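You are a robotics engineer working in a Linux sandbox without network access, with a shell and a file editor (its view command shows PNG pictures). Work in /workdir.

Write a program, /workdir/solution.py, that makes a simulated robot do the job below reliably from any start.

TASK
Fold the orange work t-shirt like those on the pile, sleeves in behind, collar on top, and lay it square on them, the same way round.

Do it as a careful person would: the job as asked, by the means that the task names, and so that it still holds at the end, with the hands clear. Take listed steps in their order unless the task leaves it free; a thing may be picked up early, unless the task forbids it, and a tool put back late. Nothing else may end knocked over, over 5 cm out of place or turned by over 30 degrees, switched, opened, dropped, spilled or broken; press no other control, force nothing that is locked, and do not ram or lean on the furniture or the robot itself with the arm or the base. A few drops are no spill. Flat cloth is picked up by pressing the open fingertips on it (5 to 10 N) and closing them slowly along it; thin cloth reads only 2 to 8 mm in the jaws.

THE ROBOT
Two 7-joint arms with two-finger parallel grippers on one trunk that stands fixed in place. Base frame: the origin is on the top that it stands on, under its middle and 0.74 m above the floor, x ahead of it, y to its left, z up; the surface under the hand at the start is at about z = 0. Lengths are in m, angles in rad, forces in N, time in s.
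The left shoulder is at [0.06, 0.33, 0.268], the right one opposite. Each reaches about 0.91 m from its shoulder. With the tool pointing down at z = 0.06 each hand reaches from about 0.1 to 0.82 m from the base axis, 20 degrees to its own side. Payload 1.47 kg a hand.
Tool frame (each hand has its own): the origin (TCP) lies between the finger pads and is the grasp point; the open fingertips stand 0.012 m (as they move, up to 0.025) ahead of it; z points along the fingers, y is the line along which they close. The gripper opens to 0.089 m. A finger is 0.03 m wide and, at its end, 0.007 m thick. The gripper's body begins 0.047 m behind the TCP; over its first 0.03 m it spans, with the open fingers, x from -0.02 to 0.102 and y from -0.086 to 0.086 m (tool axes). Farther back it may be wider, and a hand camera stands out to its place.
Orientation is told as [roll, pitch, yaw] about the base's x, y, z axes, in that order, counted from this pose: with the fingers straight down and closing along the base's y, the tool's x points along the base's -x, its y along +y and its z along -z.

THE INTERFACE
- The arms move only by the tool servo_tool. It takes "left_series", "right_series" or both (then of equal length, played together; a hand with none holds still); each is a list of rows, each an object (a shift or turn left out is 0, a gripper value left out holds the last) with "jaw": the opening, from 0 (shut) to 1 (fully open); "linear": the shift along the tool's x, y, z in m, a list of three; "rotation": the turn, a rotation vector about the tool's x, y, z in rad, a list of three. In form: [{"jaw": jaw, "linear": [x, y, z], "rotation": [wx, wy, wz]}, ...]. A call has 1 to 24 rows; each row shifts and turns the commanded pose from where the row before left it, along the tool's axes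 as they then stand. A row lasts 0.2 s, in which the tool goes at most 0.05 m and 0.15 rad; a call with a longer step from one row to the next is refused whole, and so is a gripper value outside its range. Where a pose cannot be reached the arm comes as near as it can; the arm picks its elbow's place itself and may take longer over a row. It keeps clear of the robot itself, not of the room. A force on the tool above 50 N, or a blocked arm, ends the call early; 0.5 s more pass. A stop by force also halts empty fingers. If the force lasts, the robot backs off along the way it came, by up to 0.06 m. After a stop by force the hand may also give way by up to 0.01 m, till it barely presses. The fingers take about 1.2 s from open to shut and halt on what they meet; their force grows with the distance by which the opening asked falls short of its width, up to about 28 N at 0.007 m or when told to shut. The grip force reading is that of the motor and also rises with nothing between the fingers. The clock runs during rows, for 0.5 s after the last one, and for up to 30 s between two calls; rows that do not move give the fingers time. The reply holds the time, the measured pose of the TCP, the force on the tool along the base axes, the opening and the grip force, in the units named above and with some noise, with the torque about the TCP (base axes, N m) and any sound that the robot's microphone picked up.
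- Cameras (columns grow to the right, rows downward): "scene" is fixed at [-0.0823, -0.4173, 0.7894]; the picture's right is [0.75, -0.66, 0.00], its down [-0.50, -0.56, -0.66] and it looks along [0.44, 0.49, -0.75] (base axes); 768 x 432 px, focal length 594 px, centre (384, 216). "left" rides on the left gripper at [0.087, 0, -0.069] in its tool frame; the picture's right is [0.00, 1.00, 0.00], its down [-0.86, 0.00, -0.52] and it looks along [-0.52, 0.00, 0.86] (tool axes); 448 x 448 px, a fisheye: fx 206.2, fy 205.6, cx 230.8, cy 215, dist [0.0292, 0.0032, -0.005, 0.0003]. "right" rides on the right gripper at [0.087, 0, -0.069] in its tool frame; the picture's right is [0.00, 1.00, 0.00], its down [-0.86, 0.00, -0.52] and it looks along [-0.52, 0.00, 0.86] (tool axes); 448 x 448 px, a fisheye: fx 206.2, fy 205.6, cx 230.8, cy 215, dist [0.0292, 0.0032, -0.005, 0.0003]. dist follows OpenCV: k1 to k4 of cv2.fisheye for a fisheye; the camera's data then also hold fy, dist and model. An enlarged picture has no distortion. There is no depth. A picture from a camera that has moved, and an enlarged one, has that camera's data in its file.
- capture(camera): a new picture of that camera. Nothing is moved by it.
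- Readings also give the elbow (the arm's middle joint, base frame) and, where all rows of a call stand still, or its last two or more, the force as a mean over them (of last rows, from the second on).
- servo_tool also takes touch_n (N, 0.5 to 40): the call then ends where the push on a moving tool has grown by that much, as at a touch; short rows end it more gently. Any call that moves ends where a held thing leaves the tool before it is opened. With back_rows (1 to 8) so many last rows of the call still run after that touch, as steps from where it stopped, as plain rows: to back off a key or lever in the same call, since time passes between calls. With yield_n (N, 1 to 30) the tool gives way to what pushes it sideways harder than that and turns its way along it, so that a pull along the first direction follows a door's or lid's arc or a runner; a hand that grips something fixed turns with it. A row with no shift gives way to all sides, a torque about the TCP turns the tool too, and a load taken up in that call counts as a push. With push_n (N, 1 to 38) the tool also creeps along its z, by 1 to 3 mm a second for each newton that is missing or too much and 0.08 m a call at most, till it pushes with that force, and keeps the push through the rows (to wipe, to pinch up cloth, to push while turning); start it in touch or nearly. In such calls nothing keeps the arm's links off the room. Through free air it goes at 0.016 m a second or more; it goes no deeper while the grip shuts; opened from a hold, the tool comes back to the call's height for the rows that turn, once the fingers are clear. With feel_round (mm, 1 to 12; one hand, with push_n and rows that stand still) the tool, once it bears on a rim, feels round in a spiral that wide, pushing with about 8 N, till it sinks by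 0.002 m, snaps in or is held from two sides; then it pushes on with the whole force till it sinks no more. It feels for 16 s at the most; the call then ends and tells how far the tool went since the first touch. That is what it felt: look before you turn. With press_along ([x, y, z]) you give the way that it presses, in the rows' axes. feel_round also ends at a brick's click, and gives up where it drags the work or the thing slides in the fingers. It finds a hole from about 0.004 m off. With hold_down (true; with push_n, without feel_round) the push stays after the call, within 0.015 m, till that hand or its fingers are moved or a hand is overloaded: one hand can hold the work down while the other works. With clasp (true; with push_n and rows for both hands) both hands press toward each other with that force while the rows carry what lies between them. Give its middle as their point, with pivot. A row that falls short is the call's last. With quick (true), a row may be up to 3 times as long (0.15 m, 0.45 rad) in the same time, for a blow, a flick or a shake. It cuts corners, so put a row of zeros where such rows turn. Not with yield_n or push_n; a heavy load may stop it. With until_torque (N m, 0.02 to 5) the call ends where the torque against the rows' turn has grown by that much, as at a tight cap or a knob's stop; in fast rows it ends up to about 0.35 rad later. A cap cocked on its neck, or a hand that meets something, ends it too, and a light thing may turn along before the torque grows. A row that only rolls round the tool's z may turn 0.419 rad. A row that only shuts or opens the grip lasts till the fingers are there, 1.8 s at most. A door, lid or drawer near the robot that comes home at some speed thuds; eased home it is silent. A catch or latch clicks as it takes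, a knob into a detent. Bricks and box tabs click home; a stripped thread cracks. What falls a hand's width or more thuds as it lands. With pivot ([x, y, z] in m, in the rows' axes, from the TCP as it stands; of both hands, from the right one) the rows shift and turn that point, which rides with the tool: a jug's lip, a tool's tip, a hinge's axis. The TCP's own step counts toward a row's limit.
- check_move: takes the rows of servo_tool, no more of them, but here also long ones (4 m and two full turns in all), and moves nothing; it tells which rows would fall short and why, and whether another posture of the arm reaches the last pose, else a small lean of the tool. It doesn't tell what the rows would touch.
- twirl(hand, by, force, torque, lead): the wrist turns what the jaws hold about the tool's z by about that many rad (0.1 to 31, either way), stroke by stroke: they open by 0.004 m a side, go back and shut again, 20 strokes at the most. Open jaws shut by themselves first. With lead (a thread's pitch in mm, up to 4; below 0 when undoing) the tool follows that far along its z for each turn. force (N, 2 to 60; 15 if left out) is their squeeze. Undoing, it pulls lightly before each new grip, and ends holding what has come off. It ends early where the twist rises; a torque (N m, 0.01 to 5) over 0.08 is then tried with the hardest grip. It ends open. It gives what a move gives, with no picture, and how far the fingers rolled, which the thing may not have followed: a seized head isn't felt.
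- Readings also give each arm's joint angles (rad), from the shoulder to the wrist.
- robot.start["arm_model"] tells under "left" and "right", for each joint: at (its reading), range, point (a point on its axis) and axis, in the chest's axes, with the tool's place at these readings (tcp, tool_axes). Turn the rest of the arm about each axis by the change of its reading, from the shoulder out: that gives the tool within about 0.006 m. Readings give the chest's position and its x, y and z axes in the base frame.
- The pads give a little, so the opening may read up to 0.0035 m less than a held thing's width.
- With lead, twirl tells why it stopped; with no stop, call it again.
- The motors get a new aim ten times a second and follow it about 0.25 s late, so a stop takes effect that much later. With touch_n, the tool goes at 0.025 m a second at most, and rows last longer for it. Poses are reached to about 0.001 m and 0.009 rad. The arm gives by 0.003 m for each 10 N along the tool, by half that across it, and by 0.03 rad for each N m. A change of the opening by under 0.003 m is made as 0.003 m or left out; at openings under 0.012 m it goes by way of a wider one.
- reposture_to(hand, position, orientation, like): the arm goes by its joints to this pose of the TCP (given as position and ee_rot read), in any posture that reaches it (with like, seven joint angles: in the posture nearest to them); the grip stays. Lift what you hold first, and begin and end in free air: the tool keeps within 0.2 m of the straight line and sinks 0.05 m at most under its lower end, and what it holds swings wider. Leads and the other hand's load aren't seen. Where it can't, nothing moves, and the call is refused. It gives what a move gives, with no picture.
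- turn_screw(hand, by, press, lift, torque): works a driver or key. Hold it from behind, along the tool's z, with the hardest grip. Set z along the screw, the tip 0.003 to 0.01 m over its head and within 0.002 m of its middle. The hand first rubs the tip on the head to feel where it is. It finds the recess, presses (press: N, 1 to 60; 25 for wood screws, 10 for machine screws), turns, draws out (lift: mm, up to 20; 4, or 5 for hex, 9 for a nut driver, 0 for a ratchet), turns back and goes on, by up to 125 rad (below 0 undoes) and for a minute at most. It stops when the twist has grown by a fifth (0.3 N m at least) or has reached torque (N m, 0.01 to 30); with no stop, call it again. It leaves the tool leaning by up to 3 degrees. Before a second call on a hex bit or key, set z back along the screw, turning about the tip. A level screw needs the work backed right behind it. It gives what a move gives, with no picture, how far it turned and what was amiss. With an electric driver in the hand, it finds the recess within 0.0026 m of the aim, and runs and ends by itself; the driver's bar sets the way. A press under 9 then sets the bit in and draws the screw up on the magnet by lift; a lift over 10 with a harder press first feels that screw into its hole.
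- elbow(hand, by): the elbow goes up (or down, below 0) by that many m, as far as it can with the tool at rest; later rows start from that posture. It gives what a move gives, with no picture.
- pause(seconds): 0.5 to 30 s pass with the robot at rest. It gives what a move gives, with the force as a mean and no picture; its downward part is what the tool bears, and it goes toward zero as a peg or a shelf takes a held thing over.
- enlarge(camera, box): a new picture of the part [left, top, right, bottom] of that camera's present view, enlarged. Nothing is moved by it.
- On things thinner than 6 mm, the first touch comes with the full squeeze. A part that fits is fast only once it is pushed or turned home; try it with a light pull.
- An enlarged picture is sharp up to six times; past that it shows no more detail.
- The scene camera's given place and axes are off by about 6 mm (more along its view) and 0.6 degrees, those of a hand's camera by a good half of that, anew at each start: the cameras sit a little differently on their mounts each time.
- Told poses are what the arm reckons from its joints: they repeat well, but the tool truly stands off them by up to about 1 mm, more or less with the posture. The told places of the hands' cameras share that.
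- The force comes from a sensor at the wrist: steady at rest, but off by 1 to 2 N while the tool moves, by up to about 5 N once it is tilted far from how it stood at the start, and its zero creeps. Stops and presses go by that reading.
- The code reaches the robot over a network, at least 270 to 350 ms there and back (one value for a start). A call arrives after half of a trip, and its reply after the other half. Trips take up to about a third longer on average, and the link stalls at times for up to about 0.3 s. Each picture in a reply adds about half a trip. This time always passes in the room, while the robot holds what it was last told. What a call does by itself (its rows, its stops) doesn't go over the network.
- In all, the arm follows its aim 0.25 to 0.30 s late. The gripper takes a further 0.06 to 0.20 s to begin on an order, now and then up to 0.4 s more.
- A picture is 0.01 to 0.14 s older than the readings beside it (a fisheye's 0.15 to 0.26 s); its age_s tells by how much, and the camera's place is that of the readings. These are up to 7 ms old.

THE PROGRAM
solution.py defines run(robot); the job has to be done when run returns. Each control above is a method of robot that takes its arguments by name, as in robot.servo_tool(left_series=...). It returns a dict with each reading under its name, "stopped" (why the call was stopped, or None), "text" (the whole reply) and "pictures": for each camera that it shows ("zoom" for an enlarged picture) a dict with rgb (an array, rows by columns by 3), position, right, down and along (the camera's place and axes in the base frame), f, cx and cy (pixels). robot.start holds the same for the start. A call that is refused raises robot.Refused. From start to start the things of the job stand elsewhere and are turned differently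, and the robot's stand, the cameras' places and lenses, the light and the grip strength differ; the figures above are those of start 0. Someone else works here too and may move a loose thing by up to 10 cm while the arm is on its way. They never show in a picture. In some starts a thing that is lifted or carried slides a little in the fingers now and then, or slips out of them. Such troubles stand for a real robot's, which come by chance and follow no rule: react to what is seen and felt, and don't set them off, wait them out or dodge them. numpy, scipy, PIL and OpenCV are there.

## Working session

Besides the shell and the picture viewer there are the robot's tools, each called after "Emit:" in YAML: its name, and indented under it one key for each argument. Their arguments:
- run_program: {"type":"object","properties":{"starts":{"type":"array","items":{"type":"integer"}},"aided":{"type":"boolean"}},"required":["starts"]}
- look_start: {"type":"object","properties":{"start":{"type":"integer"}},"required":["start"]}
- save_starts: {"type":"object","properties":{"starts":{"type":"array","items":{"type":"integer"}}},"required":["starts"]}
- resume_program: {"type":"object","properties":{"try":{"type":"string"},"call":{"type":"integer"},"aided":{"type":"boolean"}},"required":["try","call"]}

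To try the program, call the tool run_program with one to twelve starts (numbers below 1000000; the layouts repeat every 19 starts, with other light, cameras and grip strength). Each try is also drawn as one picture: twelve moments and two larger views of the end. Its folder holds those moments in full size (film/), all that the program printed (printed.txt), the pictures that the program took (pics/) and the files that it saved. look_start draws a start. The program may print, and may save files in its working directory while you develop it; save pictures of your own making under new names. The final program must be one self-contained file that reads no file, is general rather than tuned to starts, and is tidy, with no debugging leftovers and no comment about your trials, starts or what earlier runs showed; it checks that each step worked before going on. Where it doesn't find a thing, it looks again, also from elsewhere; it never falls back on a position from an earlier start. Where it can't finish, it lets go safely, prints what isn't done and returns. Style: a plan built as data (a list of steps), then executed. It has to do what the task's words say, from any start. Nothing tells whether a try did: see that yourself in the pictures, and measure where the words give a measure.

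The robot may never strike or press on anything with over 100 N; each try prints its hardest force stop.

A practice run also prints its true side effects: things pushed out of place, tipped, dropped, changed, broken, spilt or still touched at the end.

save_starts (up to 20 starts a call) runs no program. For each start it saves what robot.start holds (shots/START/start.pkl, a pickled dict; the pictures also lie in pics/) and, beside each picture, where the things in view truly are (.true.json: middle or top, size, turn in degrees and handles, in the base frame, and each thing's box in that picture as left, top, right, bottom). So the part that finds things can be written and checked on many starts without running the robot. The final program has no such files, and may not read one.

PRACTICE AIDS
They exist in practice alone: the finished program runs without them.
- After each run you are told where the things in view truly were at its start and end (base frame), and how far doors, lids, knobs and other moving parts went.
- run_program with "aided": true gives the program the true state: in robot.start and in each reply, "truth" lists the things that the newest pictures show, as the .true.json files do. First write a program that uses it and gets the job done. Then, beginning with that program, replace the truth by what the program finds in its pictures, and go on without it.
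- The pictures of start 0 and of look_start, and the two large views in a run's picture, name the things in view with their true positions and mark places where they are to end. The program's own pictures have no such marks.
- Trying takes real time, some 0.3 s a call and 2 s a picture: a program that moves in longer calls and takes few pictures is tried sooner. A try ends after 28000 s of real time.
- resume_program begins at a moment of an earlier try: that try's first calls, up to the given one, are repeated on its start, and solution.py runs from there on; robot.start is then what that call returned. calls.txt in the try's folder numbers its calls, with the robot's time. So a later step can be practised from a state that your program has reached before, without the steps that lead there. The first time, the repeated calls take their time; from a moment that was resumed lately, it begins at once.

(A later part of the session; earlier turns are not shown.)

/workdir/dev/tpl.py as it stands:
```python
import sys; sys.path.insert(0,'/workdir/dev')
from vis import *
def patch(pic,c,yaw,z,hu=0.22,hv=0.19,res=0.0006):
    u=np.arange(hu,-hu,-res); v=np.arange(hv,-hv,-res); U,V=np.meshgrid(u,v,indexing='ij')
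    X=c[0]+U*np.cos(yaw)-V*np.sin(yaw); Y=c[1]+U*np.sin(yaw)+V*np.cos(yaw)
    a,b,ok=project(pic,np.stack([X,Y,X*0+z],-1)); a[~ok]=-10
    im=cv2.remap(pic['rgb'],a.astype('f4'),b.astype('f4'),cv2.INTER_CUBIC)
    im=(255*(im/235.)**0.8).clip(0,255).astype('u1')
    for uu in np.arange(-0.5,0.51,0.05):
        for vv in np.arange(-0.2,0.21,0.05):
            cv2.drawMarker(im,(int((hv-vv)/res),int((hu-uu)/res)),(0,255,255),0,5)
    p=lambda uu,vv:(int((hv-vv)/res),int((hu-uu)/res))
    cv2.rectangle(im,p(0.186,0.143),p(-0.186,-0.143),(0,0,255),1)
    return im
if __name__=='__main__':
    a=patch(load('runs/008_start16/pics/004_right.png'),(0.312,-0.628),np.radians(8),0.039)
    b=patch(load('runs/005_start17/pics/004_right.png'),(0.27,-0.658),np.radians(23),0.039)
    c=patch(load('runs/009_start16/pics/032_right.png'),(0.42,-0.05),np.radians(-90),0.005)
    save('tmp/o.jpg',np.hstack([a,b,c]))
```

```bash
cd /workdir; sed -n 1,420p dev/c5_job.py
```

```text
# ---------------------------------------------------------------- the shirt and the pile

COLLAR = 0.245              # from the stripe to the top of the collar
HEM_WIDTH, CUFF_WIDTH = 0.49, 0.15
PILE_HALF = (0.186, 0.143)
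PILE_TOP = 0.039
PILE_STRIPE = -0.08         # from the pile's middle to its stripe
CREASE_Y = -0.005           # where the shirt is folded in half
DOCK = Frame((0.395, -0.2), 0.02)       # where both hands reach the pile
FARTHEST = 0.64             # no part of a hand goes farther toward the wall
PARKED = {"left": Pose((0.42, 0.2, 0.44), PI, WIDE), "right": Pose((0.38, -0.52, 0.36), PI, WIDE)}

T = dict(width=0.256, near=0.212, slant=0.06, far_z=0.452, give=dict(left=0.002, right=0.024), arc=0.75,
         vn=0.025, inn=0.022, gapn=0.05, stretch=0.004, half=0.338, apex=0.24,
         apart=0.184, spine_in=0.018, spine_gap=0.045, land=(0.195, 0.33), end=-0.15, end_z=0.04, draw=0.0,
         z0=0.0148, lean=0.1)


@dataclass
class Grip:
    """A pinch at inset from a point on the cloth's edge. With all its plies caught, the opening reads least or more."""
    edge: np.ndarray
    inward: np.ndarray
    yaw: float
    inset: float = 0.016
    gap: float = 0.04
    least: float = 0.0015

    def spot(self):
        return self.edge + self.inset * self.inward

    def pose(self, hand, height):
        across = heading(self.yaw)
        return Pose(at(self.spot(), height), self.yaw, self.gap, (needed_lean(hand, at(self.spot(), 0.02)) @ across) * across)

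    def deeper(self):
        return replace(self, gap=min(self.gap + 0.01, 0.07), inset=self.inset + 0.005)


class Job:
    """What the steps share."""

    def __init__(self, robot):
        self.arms = Arms(robot)
        self.shirt = None
        self.home = self.pile = None
        self.stripe_on_pile = Frame((PILE_STRIPE, 0), 0.0)
        self.stack_top = PILE_TOP - 0.003

    def attempt(self, action, *arguments):
        """Whether the action goes through."""
        try:
            action(*arguments)
        except (Trouble, self.arms.robot.Refused):
            return False
        return True

    def search(self, hand, views, find, what):
        """Look from one view after another until find sees it."""
        for view in views:
            if distance(self.arms.pose[hand].point, view.point) > 0.01:
                self.arms.move({hand: [view]})
            found = find(self.arms.look(hand))
            if found is not None:
                return found
        raise Trouble(f"{what} was not found")

    def see_shirt(self, y, find, what):
        views = [Pose((x, y + dy, z), PI, WIDE) for x, dy, z in ((0.43, 0, 0.44), (0.46, -0.08, 0.48), (0.40, 0.08, 0.48))]
        self.shirt = self.search("left", views, find, what)
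        return self.shirt

    def see_stripe(self, near):
        """The front on top of the pile, seen from above a place near the pile's middle."""
        views = [Pose((min(near[0] + 0.08, 0.45) + dx, near[1] + dy, z), PI, WIDE)
                 for dx, dy, z in ((0, 0, 0.44), (-0.04, 0.1, 0.48), (-0.04, -0.1, 0.44))]
        return self.search("right", views, lambda picture: find_front(picture, self.stack_top, near, 0.26), "the pile")

    def see_pile(self, near):
        front, stripe = self.see_stripe(near), self.stripe_on_pile
        turned = Frame(front.origin, front.angle - stripe.angle)
        self.pile = Frame(turned.world(*-stripe.origin), turned.angle, front.outline)
        return self.pile

    def pinch(self, grips, by_way_of):
        """Hover, check the edges from close by, and pinch until each hand has all its plies."""
        arms, hands = self.arms, list(grips)
        arms.move({hand: by_way_of.get(hand, []) + [grips[hand].pose(hand, z) for z in (0.14, 0.09, 0.09)] for hand in hands})
        for hand, grip in grips.items():
            across_edge = Frame(grip.edge, angle_of(grip.inward))
            share = share_of_cloth(arms.look(hand), across_edge, (-0.025, 0.025), (-0.008, 0.008))
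            require(0.1 < share < 0.9, "the shirt's edge is no longer where it was")
            grip.edge = grip.edge + (0.5 - share) * 0.05 * grip.inward
            arms.settle(hand)
        self.press_and_shut(grips)
        for _ in range(2):
            grips = {hand: grip.deeper() for hand, grip in grips.items() if not grip.least < arms.width(hand) < 0.02}
            if grips:
                arms.move({hand: [arms.pose[hand].moved((0, 0, -0.02), opening=opening) for opening in (None, grip.gap)]
                           + [grip.pose(hand, 0.07)] for hand, grip in grips.items()})
                self.press_and_shut(grips)
        require(all(map(arms.grips_cloth, hands)), "a hand caught no cloth")
        arms.holding |= set(hands)

    def press_and_shut(self, grips):
        """Press the open fingertips on the cloth, shut them slowly along it, and lift a little."""
        arms = self.arms
        free = {hand: arms.push(hand) for hand in grips}
        down = {hand: grip.pose(hand, touch_height(grip.pose(hand, 0))) for hand, grip in grips.items()}
        arms.move({hand: [pose.moved((0, 0, z)) for z in (0.035, 0.018, 0.009, 0.004, 0)] for hand, pose in down.items()})
        ways = {}
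        for hand, grip in grips.items():
            ease = np.clip(0.0003 * (arms.push(hand) - free[hand] - 9), -0.001, 0.005)
            ways[hand] = [down[hand].moved((0, 0, ease), opening=grip.gap * share) for share in (1, 0.75, 0.5, 0, 0)]
            ways[hand] += [ways[hand][-1].moved((0, 0, z)) for z in (0.002, 0.012, 0.03)]
        try:
            arms.move(ways)
        except Slip:
            arms.move({hand: way[-1:] for hand, way in ways.items()})

    def carrier(self, stretch):
        """The middle between the hands, and a function that gives their poses for places of it and turns from now."""
        held = dict(self.arms.pose)
        middle = np.mean([held[hand].point[:2] for hand in HANDS], 0)

        def poses(*stations):
            ways = {hand: [] for hand in HANDS}
            for hand, pose in held.items():
                arm = pose.point[:2] - middle
                for xy, z, turn, *lean in stations:
                    point = at(xy + (np.linalg.norm(arm) + stretch) * heading(angle_of(arm) + turn), z)
                    ways[hand].append(Pose(point, pose.yaw + turn, None, needed_lean(hand, point) + (sum(lean), 0)))
            return ways
        return middle, poses

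    def shove(self, side, goal):
        """Steer the pile to goal with the open fingers against its side; side is the push's direction on it."""
        pile, arms = self.pile, self.arms
        way, turn = goal.origin - pile.origin, goal.angle - pile.angle
        length = np.linalg.norm(way)
        share = np.linspace(0, 1, int(np.ceil(length / 0.02)) + 1)
        swerve = np.clip(wrap(angle_of(way) - side - pile.angle - turn / 2, 0), -0.5 * length, 0.5 * length)
        yaws = pile.angle + side + turn * share + 6 * share * (1 - share) * swerve
        ahead = heading(yaws).T
        track = np.vstack([(0, 0), np.cumsum((ahead[1:] + ahead[:-1]) / 2 * length * share[1], 0)])
        track = pile.origin + track + share[:, None] * (way - track[-1])
        behind = PILE_HALF[round(side / QUARTER) % 2] + 0.016
        aside = np.clip(-0.016 * turn / length, -0.035, 0.035)
        start = track[0] - (behind + 0.018) * ahead[0]
        require(start[0] - 0.09 * ahead[0][0] < FARTHEST, "there is no room for the hand behind the pile")
        if start[0] - 0.18 * ahead[0][0] > FARTHEST:
            yaws -= PI

        def pose(n, clear=0.0, up=0.0):
            place = track[n] - (behind + clear) * ahead[n] + aside * left_of(ahead[n])
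            return Pose(at(place, T["z0"] + up), yaws[n], WIDE, T["lean"] * ahead[n])

        def above(n, yaw):
            return Pose(at(np.clip(pose(n).point[:2], (0.3, -1), (0.45, 1)), 0.27), (yaw + 2 * yaws[n]) / 3, WIDE)

        arms.move({"right": [above(0, arms.pose["right"].yaw), pose(0, 0.018, 0.12), pose(0, 0.018, 0.07)]})
        arms.move({"right": [pose(0, 0.018, 0.007)]}, touch_n=8)
        stations = [pose(0, 0.016), pose(0, 0.006)] + [pose(n) for n in range(len(track))]
        for piece in np.array_split(stations, -(-len(stations) // 8)):
            arms.settle("right")
            arms.move({"right": list(piece)})
            require(arms.push("right") < 15, "the pile does not slide")
        arms.move({"right": [pose(-1, 0.012), pose(-1, 0.025, 0.003), pose(-1, 0.025, 0.12), above(-1, PI)]})
        self.see_pile(goal.origin)

    def stand_back(self):
        """Set down what is held, let go, and take the hands up and apart."""
        arms = self.arms
        arms.pose = {hand: arms.measured(hand) for hand in HANDS}
        arms.holding.clear()
        high = [hand for hand in HANDS if arms.grips_cloth(hand) and arms.pose[hand].point[2] > 0.1]
        if high:
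            self.attempt(arms.move, {hand: [Pose(at(arms.pose[hand].point, 0.09), arms.pose[hand].yaw)] for hand in high})
        self.attempt(arms.move, {hand: [pose.moved((0, 0, rise), opening=max(0.04, arms.width(hand))) for rise in (0, max(0, 0.2 - pose.point[2]))]
                                 for hand, pose in arms.pose.items()})
        apart = {hand: Pose((np.clip(pose.point[0], 0.26, 0.48), PARKED[hand].point[1], 0.3), (pose.yaw + PI) / 2)
                 for hand, pose in arms.pose.items()}
        self.attempt(arms.move, {hand: [apart[hand], PARKED[hand]] for hand in HANDS})


# ---------------------------------------------------------------- the steps

def spread_out(job):
    """Take the shirt by one shoulder and by the hem below it, let it hang, and draw it out flat."""
    arms = job.arms
    views = [Pose((0.40, 0.0, 0.42), 3.0, WIDE), Pose((0.44, -0.1, 0.46), PI), Pose((0.42, 0.12, 0.46), 2.6)]
    arms.move({"left": views[:1], "right": [PARKED["right"]]})
    outline, cuff = job.search("left", views, lambda picture: find_edge(picture, CUFF_WIDTH), "the sleeve")
    edge, inward = edge_at(outline, cuff, 0.18)
    yaw = wrap(angle_of(inward), PI + 0.3, PI)
    views = [Pose((0.30, 0.17, 0.36), 2.6), Pose((0.30, 0.08, 0.42), 2.6), Pose((0.34, 0.2, 0.44), 2.3)]
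    arms.move({"left": views[:1]})
    job.pinch({"right": Grip(edge, inward, yaw, inset=0.018)}, {})
    arms.move({"right": [Pose((0.50, -0.19, 0.16), yaw - 0.4), Pose((0.55, -0.16, 0.34), 2.3)]}, step=0.04)

    outline, corner = job.search("left", views, lambda picture: find_edge(picture, HEM_WIDTH), "the hem")
    flap = next((d for d in np.arange(0.10, 0.2, 0.01) if edge_at(outline, corner, -d)[0][1] > -0.17), 0.2)
    edge, inward = edge_at(outline, corner, -flap)
    job.pinch({"left": Grip(edge, inward, wrap(angle_of(inward), 2.7, PI))}, {})

    def hem(x, z, lean=None):
        return Pose((x, 0.42, z), QUARTER, lean=lean)

    def shoulder(x, z, lean=None):
        return Pose((x, -0.166, z), QUARTER, lean=lean)

    arms.move({"left": [Pose((0.30, 0.17, 0.22), 2.0), Pose((0.34, 0.35, 0.42), QUARTER), hem(0.36, 0.69 - flap)],
               "right": [Pose((0.45, -0.18, 0.38), 1.9), shoulder(0.36, 0.5), shoulder(0.36, 0.654)]})
    arms.move({"left": [hem(0.50, 0.61 - flap), hem(0.595, 0.52 - flap, (0.45, 0)), hem(0.141 + flap, 0.032)],
               "right": [shoulder(0.50, 0.574), shoulder(0.595, 0.484, (0.45, 0)), shoulder(0.167, 0.032)]}, step=0.035)
    arms.let_go({"left": [Pose((0.45, 0.25, 0.30), 2.3)], "right": [Pose((0.24, -0.26, 0.22), QUARTER)]})


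def lies_open(job):
    shirt = job.see_shirt(0.04, lambda picture: find_front(picture, 0.005, (0.38, 0.02), 0.2), "the shirt's front")
    hem = shirt.span(0, 0.14)[0]
    require(abs(shirt.angle + QUARTER) < 0.5 and hem < -0.36 and np.ptp(shirt.span(1, hem + 0.1)) > 0.36, "the shirt does not lie open")


def neck_of(shirt):
    """The middle between the collar's two tips, across the shirt."""
    u, v = shirt.local(shirt.outline).T
    return np.mean([v[np.argmax(np.where(np.abs(v - tip) < 0.06, u, -1))] for tip in (-0.075, 0.075)])


def turn_over(job):
    """Hang the shirt from its far fold line and draw it out face down, with that side folded onto its back."""
    arms, shirt = job.arms, job.shirt
    hem = shirt.span(0, 0.14)[0]
    at_hem = np.clip(shirt.span(1, hem + 0.04)[1] - (HEM_WIDTH - T["width"]) / 2 + 0.012, 0.115, 0.165)
    at_shoulder = neck_of(shirt) + T["width"] / 2 + 0.012
    hem, shoulder = shirt.span(0, at_hem)[0], shirt.span(0, at_shoulder)[1]
    yaw = wrap(shirt.angle + PI, QUARTER)
    job.pinch({"left": Grip(shirt.world(hem, at_hem), shirt.u, yaw, 0.022, 0.05, least=0.0031),
               "right": Grip(shirt.world(shoulder, at_shoulder), -shirt.u, yaw, least=0.0026)},
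              {"left": [Pose((0.46, 0.3, 0.3), 2.2)], "right": [Pose((0.36, -0.22, 0.2), QUARTER)]})
    turn = QUARTER - T["slant"] - angle_of(arms.pose["left"].point - arms.pose["right"].point)
    middle, poses = job.carrier(0.004)
    y = 0.42 - (shoulder - hem) / 2
    arms.move(poses(((0.40, middle[1]), 0.2, turn), ((0.33, y), 0.42, turn), ((0.36, y), 0.57, turn)))
    arms.move(poses(((0.52, y), 0.53, turn), ((0.60, y), T["far_z"], turn, 0.4), ((T["near"], y), 0.03, turn)), step=0.035)
    arms.let_go({"left": [Pose((0.42, 0.25, 0.30), 2.3)], "right": [Pose((0.32, -0.42, 0.25), 2.0)]})


def lies_face_down(job, narrowest=0.31, widest=0.42):
    shirt = job.see_shirt(0.08, lambda picture: find_back(picture, (0.38, 0.09)), "the shirt's back")
    breadths = [np.ptp(shirt.span(1, u)) for u in (-0.26, -0.16, 0.0)]
    require(np.ptp(shirt.span(0, 0)) > 0.6 and narrowest < min(breadths) and max(breadths) < widest, "the sides are not folded as they should be")


def fold_far_side(job):
    """Take the far side by the hem and the sleeve, and lay it onto the back."""
    arms, shirt = job.arms, job.shirt.fitted(0)
    points = shirt.local(shirt.outline)
    along = {"left": shirt.span(0, 0.3)[0] + 0.024, "right": points[np.argmax(points @ (0.5, 1)), 0] - 0.025}
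    edges = {hand: shirt.world(u, shirt.span(1, u)[1]) for hand, u in along.items()}
    yaw = wrap(shirt.angle + PI, QUARTER)
    job.pinch({hand: Grip(edge, -shirt.v, yaw, max(0.016, edge[0] - 0.575), least=0.0026) for hand, edge in edges.items()},
              {"left": [Pose((0.46, 0.3, 0.3), 2.2)], "right": [Pose((0.42, -0.22, 0.22), QUARTER)]})
    ways = {}
    for hand, taut in zip(HANDS, (-0.002, 0.002)):
        u, v = shirt.local(arms.pose[hand].point[:2])
        travel = 2 * (T["width"] - v) + T["give"][hand]
        top = 0.01 + T["arc"] * (v - T["width"])
        ways[hand] = [Pose(at(shirt.world(u + taut, v + share * travel), z), yaw)
                      for share, z in ((0.4, top), (0.6, top), (0.9, 0.05), (1, 0.038))]
    arms.move(ways, step=0.02)
    arms.let_go({"left": [Pose((0.42, 0.25, 0.30), 2.3)], "right": [Pose((0.32, -0.42, 0.25), 2.3)]})


def lies_as_strip(job):
    lies_face_down(job, 0.21, 0.31)


def fold_in_half(job):
    """Take the shirt by its shoulders, draw it along to the crease's place, and lay the collar half over the hem half."""
    arms, shirt = job.arms, job.shirt
    top = np.mean([shirt.span(0, v)[1] for v in np.linspace(-0.09, 0.09, 9)])
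    near, far = shirt.span(1, top - 0.06)
    yaw = wrap(shirt.angle - QUARTER, PI)
    job.pinch({hand: Grip(shirt.world(shirt.span(0, v)[1], v), -shirt.u, yaw, T["inn"], T["gapn"], least=0.0024)
               for hand, v in (("left", far - T["vn"]), ("right", near + T["vn"]))},
              {"left": [Pose((0.48, 0.05, 0.26), yaw)], "right": [Pose((0.26, -0.34, 0.22), yaw)]})
    T["peek"](job)
    crease = top - T["half"]
    drag = max(0.0, shirt.world(crease, 0)[1] - CREASE_Y)
    ways = {}
    for hand, taut in zip(HANDS, (T["stretch"], -T["stretch"])):
        u, v = shirt.local(arms.pose[hand].point[:2])
        travel = 2 * (crease - 0.017 - u)
        ways[hand] = [Pose(at(shirt.world(u + drag + share * travel, v + taut), z), yaw, lean=(-0.15, 0) if hand == "left" and share > 0.5 else None)
                      for share, z in ((0, 0.055), (0.12, 0.09), (0.42, T["apex"]), (0.6, T["apex"]), (0.93, 0.075), (1, 0.048), (0.985, 0.042))]
    arms.move({hand: way[:1] for hand, way in ways.items()}, step=0.03)
    arms.move({hand: way[1:] for hand, way in ways.items()}, step=0.035)
    T["peek"](job)
    arms.let_go({"left": [Pose((0.50, 0.3, 0.26), PI)], "right": [Pose((0.24, 0.0, 0.2), yaw), Pose((0.42, -0.25, 0.3), PI)]})


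def lies_folded(job):
    beside_pile = -2.0 if job.pile is None else job.pile.origin[1] + PILE_HALF[1] + 0.018
    shirt = job.see_shirt(0.17, lambda picture: find_front(picture, 0.018, (0.36, 0.11), 0.16, beside_pile), "the folded shirt")
    crease = shirt.span(0, 0)[0]
    require(abs(shirt.angle - QUARTER) < 0.5 and -0.17 < crease < -0.05 and np.ptp(shirt.span(1, crease + 0.04)) < 0.34,
            "the shirt is not folded in half as it should be")


def fetch_pile(job):
    """Slide the pile out from beside the right arm's foot, and then along to the dock."""
    dock = Frame((DOCK.origin[0], min(DOCK.origin[1], job.shirt.outline[:, 1].min() - PILE_HALF[1] - 0.04)), DOCK.angle)
    job.see_pile(job.see_pile((0.26, -0.62) if job.pile is None else job.pile.origin).origin)
    job.home = job.home or job.pile
    for _ in range(4):
        pile = job.pile
        if dock.origin[1] - pile.origin[1] < 0.03:
            break
        if pile.origin[0] < dock.origin[0] - 0.04:
            angle = np.clip(0, pile.angle - 0.2, pile.angle + 0.2)
            way = heading((pile.angle + angle) / 2)
            job.shove(0, Frame(pile.origin + (dock.origin[0] - 0.012 - pile.origin[0]) / way[0] * way, angle))
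        else:
            job.shove(QUARTER, dock)


def pile_is_docked(job):
    require(job.pile is not None and distance(job.pile.origin, DOCK.origin) < 0.09, "the pile is not in reach of both hands")
    lies_folded(job)


def lay_on_pile(job):
    """Hang the folded shirt from its crease, turn it, and draw it over the pile from the collar's end."""
    arms, pile, shirt = job.arms, job.pile, job.shirt
    middle = shirt.span(1, shirt.span(0, 0)[0] + 0.04).mean()
    edges = {hand: shirt.world(shirt.span(0, v)[0], v) for hand, v in zip(HANDS, middle + T["apart"] * np.array([0.5, -0.5]))}
    yaw = wrap(shirt.angle + QUARTER, PI)
    job.pinch({hand: Grip(edge, shirt.u, yaw, T["spine_in"], T["spine_gap"], least=0.004) for hand, edge in edges.items()},
              {"left": [Pose((0.24, 0.15, 0.3), yaw)], "right": [Pose((0.48, -0.1, 0.26), yaw)]})
    T["peek"](job)
    turn = pile.angle - shirt.angle
    start, poses = job.carrier(0.002)
    hung, over = start + (0, 0.07), pile.world(0.1, 0)
    arms.move(poses((start + (0, 0.04), 0.14, 0), (start + (0, 0.11), 0.33, 0), (hung, 0.44, 0)), step=0.04)
    T["peek"](job, "scene")
    behind = pile.world(T["land"][0], 0)
    arms.move(poses(*[(hung + share * (over - hung), 0.44, share * turn) for share in np.linspace(0, 1, 15)[1:]]))
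    arms.move(poses((behind, PILE_TOP + 0.39, turn, 0.3), (behind, PILE_TOP + T["land"][1], turn, 0.3)), step=0.03)
    T["peek"](job, "scene")
    arms.move(poses((pile.world(T["end"], 0), PILE_TOP + T["end_z"], turn)), step=0.03)
    T["peek"](job)
    arms.let_go({"left": [Pose((0.40, 0.1, 0.3), 2.3), PARKED["left"]], "right": [Pose((0.36, -0.32, 0.27), 2.3)]}, -T["draw"] * pile.u)


def lies_on_pile(job):
    pile = job.pile
    front = job.search("right", [Pose((0.45 + dx, pile.origin[1] + dy, 0.44), PI, WIDE) for dx, dy in ((0, 0), (-0.04, -0.1))],
                       lambda picture: find_front(picture, PILE_TOP + 0.014, pile.origin, 0.16), "the shirt on the pile")
    job.stripe_on_pile, job.stack_top = Frame(pile.local(front.origin), front.angle - pile.angle), PILE_TOP + 0.014
    job.pile = Frame(pile.origin, pile.angle, front.outline)


def return_pile(job):
    """Slide the pile back past the right arm's foot, and then to the place where it stood."""
    home = job.home
    for _ in range(6):
        pile = job.pile
        ahead, aside = pile.local(home.origin)
        if aside < -0.1:
            out = max(0.0, (0.29 - home.origin[0]) / home.u[0])
            job.shove(3 * QUARTER, Frame(home.world(out, 0), min(home.angle, 0.12)))
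        elif ahead < -0.012:
            job.shove(PI, home)
        elif aside > 0.015:
            job.shove(QUARTER, home)
        elif ahead > 0.015:
            job.shove(0, home)
        elif np.hypot(ahead, aside) > 0.035:
            job.shove(3 * QUARTER, home)
        else:
            break


def pile_is_home(job):
    pile = job.see_pile(job.pile.origin)
    require(distance(pile.origin, job.home.origin) < 0.04 and abs(pile.angle - job.home.angle) < 0.35, "the pile is not where it stood")


PLAN = [
    ("spread the shirt out", spread_out, lies_open),
    ("turn it over and fold one side in", turn_over, lies_face_down),
    ("fold the other side in", fold_far_side, lies_as_strip),
    ("fold it in half", fold_in_half, lies_folded),
    ("slide the pile over", fetch_pile, pile_is_docked),
    ("lay the shirt on the pile", lay_on_pile, lies_on_pile),
    ("slide the pile back", return_pile, pile_is_home),
]


def run(robot):
    job = Job(robot)
    for name, step, check in PLAN:
        try:
            job.attempt(job.arms.raise_elbows)
            step(job)
            check(job)
        except Trouble as trouble:
            print(f"Not done: {name} ({trouble})")
            job.stand_back()
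            return
```

```bash
cd /workdir; sed -n '421,$p' dev/c5_job.py; cat dev/dbg.py; cat dev/v26.py
```

```text
# ================= practice wrapper (not part of the final program)
import time, inspect
LOG = open("log.txt", "w")
def log(*a): print(*a, file=LOG); LOG.flush()
def r3(a): return np.round(np.asarray(a, float), 3).tolist()
class Spy:
    def __init__(s, robot): s.robot, s.start, s.Refused, s.t = robot, robot.start, robot.Refused, time.time(); s.n = {}
    def where(s):
        fs = [f for f in inspect.stack()[2:] if f.function not in ("play", "move", "look", "run", "_run", "<lambda>", "search", "g", "_p", "see_shirt", "attempt", "<module>")]
        return "/".join("%s:%d" % (f.function, f.lineno) for f in fs[:2] if "solution" in f.filename or True)
    def servo_tool(s, **k):
        r = s.robot.servo_tool(**k)
        log("==", s.where(), "t=%.1f real %.0f" % (r["time"], time.time() - s.t), ("STOPPED " + r["stopped"]) if r["stopped"] else "")
        for h in HANDS:
            if h + "_series" in k: log("   ", h[0], r[h + "_position"], "F", r[h + "_force"], "M", r[h + "_wrist_torque"], "w", r[h + "_width"], r[h + "_grip_force"], "q", np.round(r[h + "_joint angles"], 2).tolist())
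        for l in r["text"].split("\n"):
            if "short" in l or "sound" in l: log("NOTE", l)
        return r
    def capture(s, camera):
        r = s.robot.capture(camera=camera); s.n[camera] = s.n.get(camera, -1) + 1
        T_ = r.get("truth", [])
        log("PIC", camera, s.n[camera], s.where(), "|", [(t["centre"], t["yaw"] + 90) for t in T_ if "folded" in t["name"]], "|", [(t["own_corners"], t["neck"], t["top_z"]) for t in T_ if "own_corners" in t])
        return r
    def reposture_to(s, **k):
        h = k["hand"]
        try: r = s.robot.reposture_to(**k)
        except s.robot.Refused as e: log("REPOSTURE refused", h, e); raise
        log("REPOSTURE", h, r3(k["like"]), "->", r3(r[h + "_joint angles"]), r[h + "_position"], r["stopped"]); return r
    def __getattr__(s, n): return getattr(s.robot, n)
def _wrap(name):
    f = getattr(Job, name)
    def g(self, *a, **k):
        r = f(self, *a, **k); L = r.local(r.outline)
        log("SEEN", name, r3(r.origin), "%.1f deg" % np.degrees(r.angle), "box", r3(L.min(0)), r3(L.max(0))); return r
    setattr(Job, name, g)
_wrap("see_shirt"); _wrap("see_pile")
_pinch = Job.pinch
def _p(self, grips, *a, **k):
    e = {h: g.edge.copy() for h, g in grips.items()}
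    try: return _pinch(self, grips, *a, **k)
    finally: log("PINCH", {h: (r3(g.spot()), "fix %.3f" % ((g.edge - e[h]) @ g.inward), self.shirt and r3(self.shirt.local(g.spot()))) for h, g in grips.items()})
Job.pinch = _p
def _peek(job, *cams):
    for c in cams or ("left", "right"): job.arms.robot.capture(camera=c)
T["peek"] = _peek
_run = run
def run(robot):
    k = np.array(list(robot.start["left_position"][:2]) + list(robot.start["right_position"][:2]))
    v = KEYS[min(KEYS, key=lambda q: np.abs(k - q).sum())]
    T.update(VARIANTS[v % len(VARIANTS)]); print("variant", v, VARIANTS[v % len(VARIANTS)])
    _run(Spy(robot))
def side_views(job):
    p = job.pile
    job.arms.move({"right": [Pose((0.40, -0.42, 0.25), PI, WIDE), Pose(at(p.world(-0.06, -0.27), 0.09), PI, WIDE, (0, 0.7))],
                   "left": [Pose((0.40, 0.2, 0.25), PI, WIDE), Pose(at(p.world(-0.06, 0.27), 0.09), PI, WIDE, (0, -0.7))]})
    _peek(job)
    job.arms.move({"right": [Pose((0.40, -0.42, 0.25), PI, WIDE), Pose((0.40, -0.25, 0.32), PI, WIDE)], "left": [Pose((0.40, 0.2, 0.25), PI), PARKED["left"]]})
PLAN.insert(-1, ("side views", side_views, lambda job: None))
W = dict(width=0.268, near=0.205, far_z=0.457)
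VARIANTS = [
 dict(),
 dict(apart=0.22, draw=0.03),
 dict(end_z=0.05, draw=0.03, **W),
 dict(end_z=0.033, draw=0.03, apex=0.18),
 dict(apart=0.22, end_z=0.05, inn=0.026, gapn=0.055),
 dict(end_z=0.06, land=(0.19, 0.35), **W),
 dict(apart=0.2, end_z=0.04, draw=0.04, end=-0.14, stretch=0.007),
 dict(spine_in=0.014, spine_gap=0.036, draw=0.02),
 dict(spine_in=0.024, spine_gap=0.056, draw=0.03, end=-0.145, end_z=0.045),
 dict(width=0.246, near=0.217, far_z=0.447, apart=0.2, draw=0.03),
 dict(end_z=0.05, draw=0.03, land=(0.195, 0.29), apex=0.28),
 dict(draw=0.03, vn=0.02, **W),
]
```

```bash
cd /workdir; ls runs | tail -12; ls runs/026* | head -30; cat dev/sel.py; cat dev/meas2.py; cat dev/keys.py
```

```text
030_start13
030_start14
030_start18
030_start6
030_start7
030_start9
031_start10
031_start13
031_start14
031_start18
031_start6
031_start7
runs/026_start0:
calls.txt
film
film.png
log.txt
pics
printed.txt
solution.py

runs/026_start1:
calls.txt
film
film.png
log.txt
pics
printed.txt
solution.py

runs/026_start10:
calls.txt
film
film.png
log.txt
pics
printed.txt
solution.py

runs/026_start12:
calls.txt
film
import sys, glob, re; sys.path.insert(0,'/workdir/dev')
from vis import *
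from tpl import patch
def pics(run,s):
    d='/workdir/runs/%s_start%s/'%(run,s); out=[]
    fs={c:sorted(glob.glob(d+'pics/*_%s.png'%c))[1:] for c in ('left','right','scene')}
    for l in open(d+'log.txt'):
        if l.startswith('PIC'):
            h,p,t=l.split('|'); _,c,n,w=h.split()
            if int(n)<len(fs[c]): out.append(dict(cam=c,file=fs[c][int(n)],where=w,pile=eval(p),shirt=eval(t)))
    return out
def sheet(ims,cols):
    H=max(i.shape[0] for i in ims); W=max(i.shape[1] for i in ims)
    ims=[np.pad(i,((0,H-i.shape[0]),(0,W-i.shape[1]),(0,0))) for i in ims]
    while len(ims)%cols: ims.append(ims[0]*0)
    save('/workdir/tmp/o.jpg',np.vstack([np.hstack(ims[i:i+cols]) for i in range(0,len(ims),cols)]))
def bright(im): return np.clip(255*(im/max(np.percentile(im,97),120)*0.9)**0.9,0,255).astype('u1')
if __name__=='__main__':
    # sel.py mode run cols cam pattern index starts...   mode: raw | pile | top:x0,x1,y0,y1,res
    mode,run,cols,cam,pat,idx=sys.argv[1:7]; ims=[]
    for s in sys.argv[7:]:
        P=[p for p in pics(run,s) if p['cam'] in cam.split(',') and re.search(pat,p['where'])]
        for i in eval(idx+','):
            if not -len(P)<=i<len(P): continue
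            p=P[i]; pic=load(p['file'])
            if mode=='raw': im=pic['rgb']
            elif mode=='pile':
                if not p['pile']: continue
                c,a=max(p['pile'],key=lambda t:t[0][2]); im=patch(pic,c,np.radians(a),0.05,0.26,0.21,0.0011)
            else:
                x0,x1,y0,y1,res=eval(mode[4:]); im=grid(ortho(pic,0.005,x0,x1,y0,y1,res),x1,y1,res)
            im=np.ascontiguousarray(bright(im))
            cv2.putText(im,'%s:%s'%(s,p['file'].split('/')[-1][:-4]),(30,30),0,0.6,(255,255,255),2); ims.append(im)
    sheet(ims,int(cols))
import sys,os; sys.path.insert(0,'/workdir/dev')
from sel import *
G={}; exec(open('/workdir/dev/c1_base.py').read()+open('/workdir/dev/c5_job.py').read(),G)
Frame=G['Frame']; np.set_printoptions(precision=0,suppress=True,linewidth=220)
def starts_of(run):
    def key(d):
        t=open(d+'/printed.txt').read().split() if os.path.exists(d+'/printed.txt') else []
        return (int(t[1]) if t[:1]==['variant'] else 0, int(d.split('start')[-1]))
    return [d.split('start')[-1] for d in sorted(glob.glob('/workdir/runs/%s_start*'%run),key=key)]
def last(P,pat,i=0):
    Q=[p for p in P if re.search(pat,p['where']) and 'peek' not in p['where']]; return Q[i] if Q else None
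mm=lambda a:np.round(np.asarray(a)*1000).astype(int).tolist()
if __name__=='__main__':
  run=sys.argv[1]
  for s in sys.argv[2:] or starts_of(run):
    P=pics(run,s); print('==',s,open('/workdir/runs/%s_start%s/printed.txt'%(run,s)).readline().strip())
    try:
        p=last(P,'lies_as_strip'); f=G['find_back'](load(p['file']),(0.38,0.09))
        print('  strip  w hem..shoulder',mm([np.ptp(f.span(1,u)) for u in (-0.3,-0.15,0,0.1,0.2,0.27)]),'len',mm(np.ptp(f.span(0,0))),'neck',mm(G['neck_of'](f)))
        p=last(P,'lies_folded'); f=G['find_front'](load(p['file']),0.014,(0.36,0.11),0.16); c=f.span(0,0)[0]; L=f.local(f.outline)
        sp=np.array([f.span(1,c+u) for u in (0.03,0.1,0.17,0.24,0.29)])
        print('  half   w',mm(sp[:,1]-sp[:,0]),'mid',mm(sp.mean(1)),'u',mm([c,L[:,0].max()]),'neck',mm(G['neck_of'](f)),'top',p['shirt'][0][2])
        p=last(P,'lies_on_pile'); c,a=max(p['pile'],key=lambda t:t[0][2]); f0=G['find_front'](load(p['file']),0.05,c[:2],0.16); f=Frame(c[:2],np.radians(a),f0.outline); L=f.local(f.outline)
        sp=np.array([f.span(1,u) for u in (-0.14,-0.07,0,0.07,0.13)])
        print('  stack  w',mm(sp[:,1]-sp[:,0]),'mid',mm(sp.mean(1)),'u',mm([L[:,0].min(),L[:,0].max()]),'v',mm([L[:,1].min(),L[:,1].max()]),'stripe',mm(f.local(f0.origin)),'%.1f'%np.degrees(f0.angle-f.angle),'neck',mm(f.local(np.array(p['shirt'][0][1][:2]))),mm(p['shirt'][0][1][2]),'top',p['shirt'][0][2])
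        print('         corners',[mm(list(f.local(np.array(q[:2])))+[q[2]]) for q in p['shirt'][0][0]])
    except Exception as e: print('  ',type(e).__name__,e)
import pickle,sys
d={}
for v,n in enumerate(sys.argv[1:]):
    s=pickle.load(open('/workdir/shots/%s/start.pkl'%n,'rb')); d[tuple(s['left_position'][:2]+s['right_position'][:2])]=v
assert len(d)==len(sys.argv)-1
print('KEYS =',d)
print('def variant(robot):\n    k = np.array(list(robot.start["left_position"][:2]) + list(robot.start["right_position"][:2]))\n    return KEYS[min(KEYS, key=lambda q: np.abs(k - q).sum())]')
```

```bash
cd /workdir; ls runs | grep 026; python3 dev/sel.py top:0.1,0.72,-0.4,0.56,0.002 026 4 left 'lies_face_down:[0-9]+/_run|lies_face_down' 0 0 1 6 9 10 12 15 16 2 3 4 5 2>&1 | tail -3; ls runs/026_start9/pics; cat runs/026_start9/printed.txt | head -30
```

```text
026_start0
026_start1
026_start10
026_start12
026_start14
026_start15
026_start16
026_start18
026_start6
026_start7
026_start8
026_start9
    for l in open(d+'log.txt'):
             ~~~~^^^^^^^^^^^^^
FileNotFoundError: [Errno 2] No such file or directory: '/workdir/runs/026_start2/log.txt'
000_left.json
000_left.png
000_right.json
000_right.png
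000_scene.json
000_scene.png
004_left.json
004_left.png
008_right.json
008_right.png
013_left.json
013_left.png
016_left.json
016_left.png
028_left.json
028_left.png
031_left.json
031_left.png
032_right.json
032_right.png
043_left.json
043_left.png
047_left.json
047_left.png
048_right.json
048_right.png
056_left.json
056_left.png
059_left.json
059_left.png
060_right.json
060_right.png
064_left.json
064_left.png
065_right.json
065_right.png
070_left.json
070_left.png
071_right.json
071_right.png
075_left.json
075_left.png
077_right.json
077_right.png
079_right.json
079_right.png
087_right.json
087_right.png
096_right.json
096_right.png
097_left.json
097_left.png
100_left.json
100_left.png
101_right.json
101_right.png
105_left.json
105_left.png
106_right.json
106_right.png
108_scene.json
108_scene.png
111_scene.json
111_scene.png
113_left.json
113_left.png
114_right.json
114_right.png
118_right.json
118_right.png
120_left.json
120_left.png
121_right.json
121_right.png
132_right.json
132_right.png
139_right.json
139_right.png
140_right.json
140_right.png
variant 8 {'spine_in': 0.024, 'spine_gap': 0.056, 'draw': 0.03, 'end': -0.145, 'end_z': 0.045}
```

View /workdir/runs/026_start9/film.png

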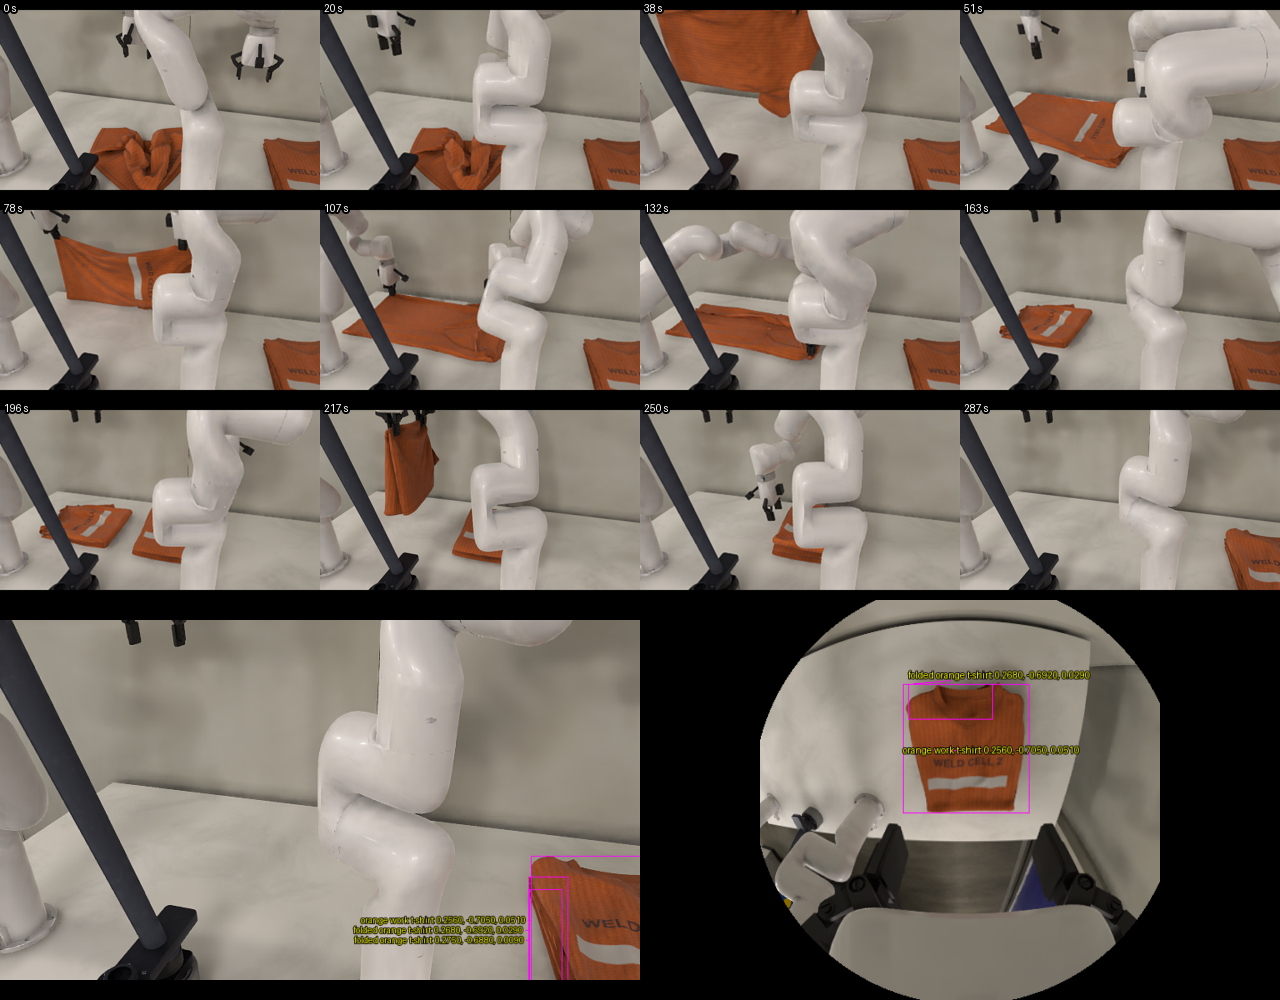

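```bash
cd /workdir; grep PIC runs/026_start9/log.txt | cut -c1-70 | head -20; python3 dev/sel.py top:0.1,0.72,-0.4,0.1,0.0016 026 6 left 'lies_face_down:[0-9]+/_run' 0 0 1 6 7 8 9 10 12 14 15 16 18 2>&1 | tail -3; cp tmp/o.jpg tmp/a.jpg;  python3 dev/sel.py top:0.1,0.72,-0.4,0.1,0.0016 026 6 left 'lies_as_strip' 0 0 1 6 7 8 9 10 12 14 15 16 18 2>&1 | tail -3
```

```text
PIC left 0 spread_out:553/_run_code:88 | [([0.264, -0.691, 0.029], 6.0
PIC right 0 pinch:458/spread_out:558 | [] | [([[0.351, 0.115, 0.002], 
PIC left 1 spread_out:561/_run_code:88 | [] | [([[0.29, 0.161, 0.002],
PIC left 2 pinch:458/spread_out:564 | [] | [([[0.29, 0.161, 0.002], [0
PIC left 3 lies_open:580/_run_code:88 | [] | [([[0.609, 0.434, 0.002],
PIC left 4 pinch:458/turn_over:599 | [] | [([[0.609, 0.434, 0.002], [0
PIC right 1 pinch:458/turn_over:599 | [] | [([[0.609, 0.434, 0.002], [
PIC left 5 lies_face_down:611/_run_code:88 | [([0.264, -0.691, 0.029],
PIC left 6 pinch:458/fold_far_side:623 | [] | [([[0.326, 0.416, 0.007]
PIC right 2 pinch:458/fold_far_side:623 | [] | [([[0.326, 0.416, 0.007
PIC left 7 lies_face_down:611/lies_as_strip:637 | [([0.264, -0.691, 0.
PIC left 8 pinch:458/fold_in_half:646 | [] | [([[0.337, 0.418, 0.008],
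PIC right 3 pinch:458/fold_in_half:646 | [] | [([[0.337, 0.418, 0.008]
PIC left 9 _peek:818/fold_in_half:649 | [] | [([[0.336, 0.401, 0.008],
PIC right 4 _peek:818/fold_in_half:649 | [] | [([[0.336, 0.401, 0.008]
PIC left 10 _peek:818/fold_in_half:660 | [] | [([[0.334, 0.318, 0.007]
PIC right 5 _peek:818/fold_in_half:660 | [] | [([[0.334, 0.318, 0.007]
PIC left 11 lies_folded:666/_run_code:88 | [] | [([[0.334, 0.318, 0.00
PIC right 6 see_stripe:444/see_pile:447 | [([0.264, -0.691, 0.029], 6.
PIC right 7 see_stripe:444/see_pile:447 | [([0.264, -0.691, 0.029], 6.
```

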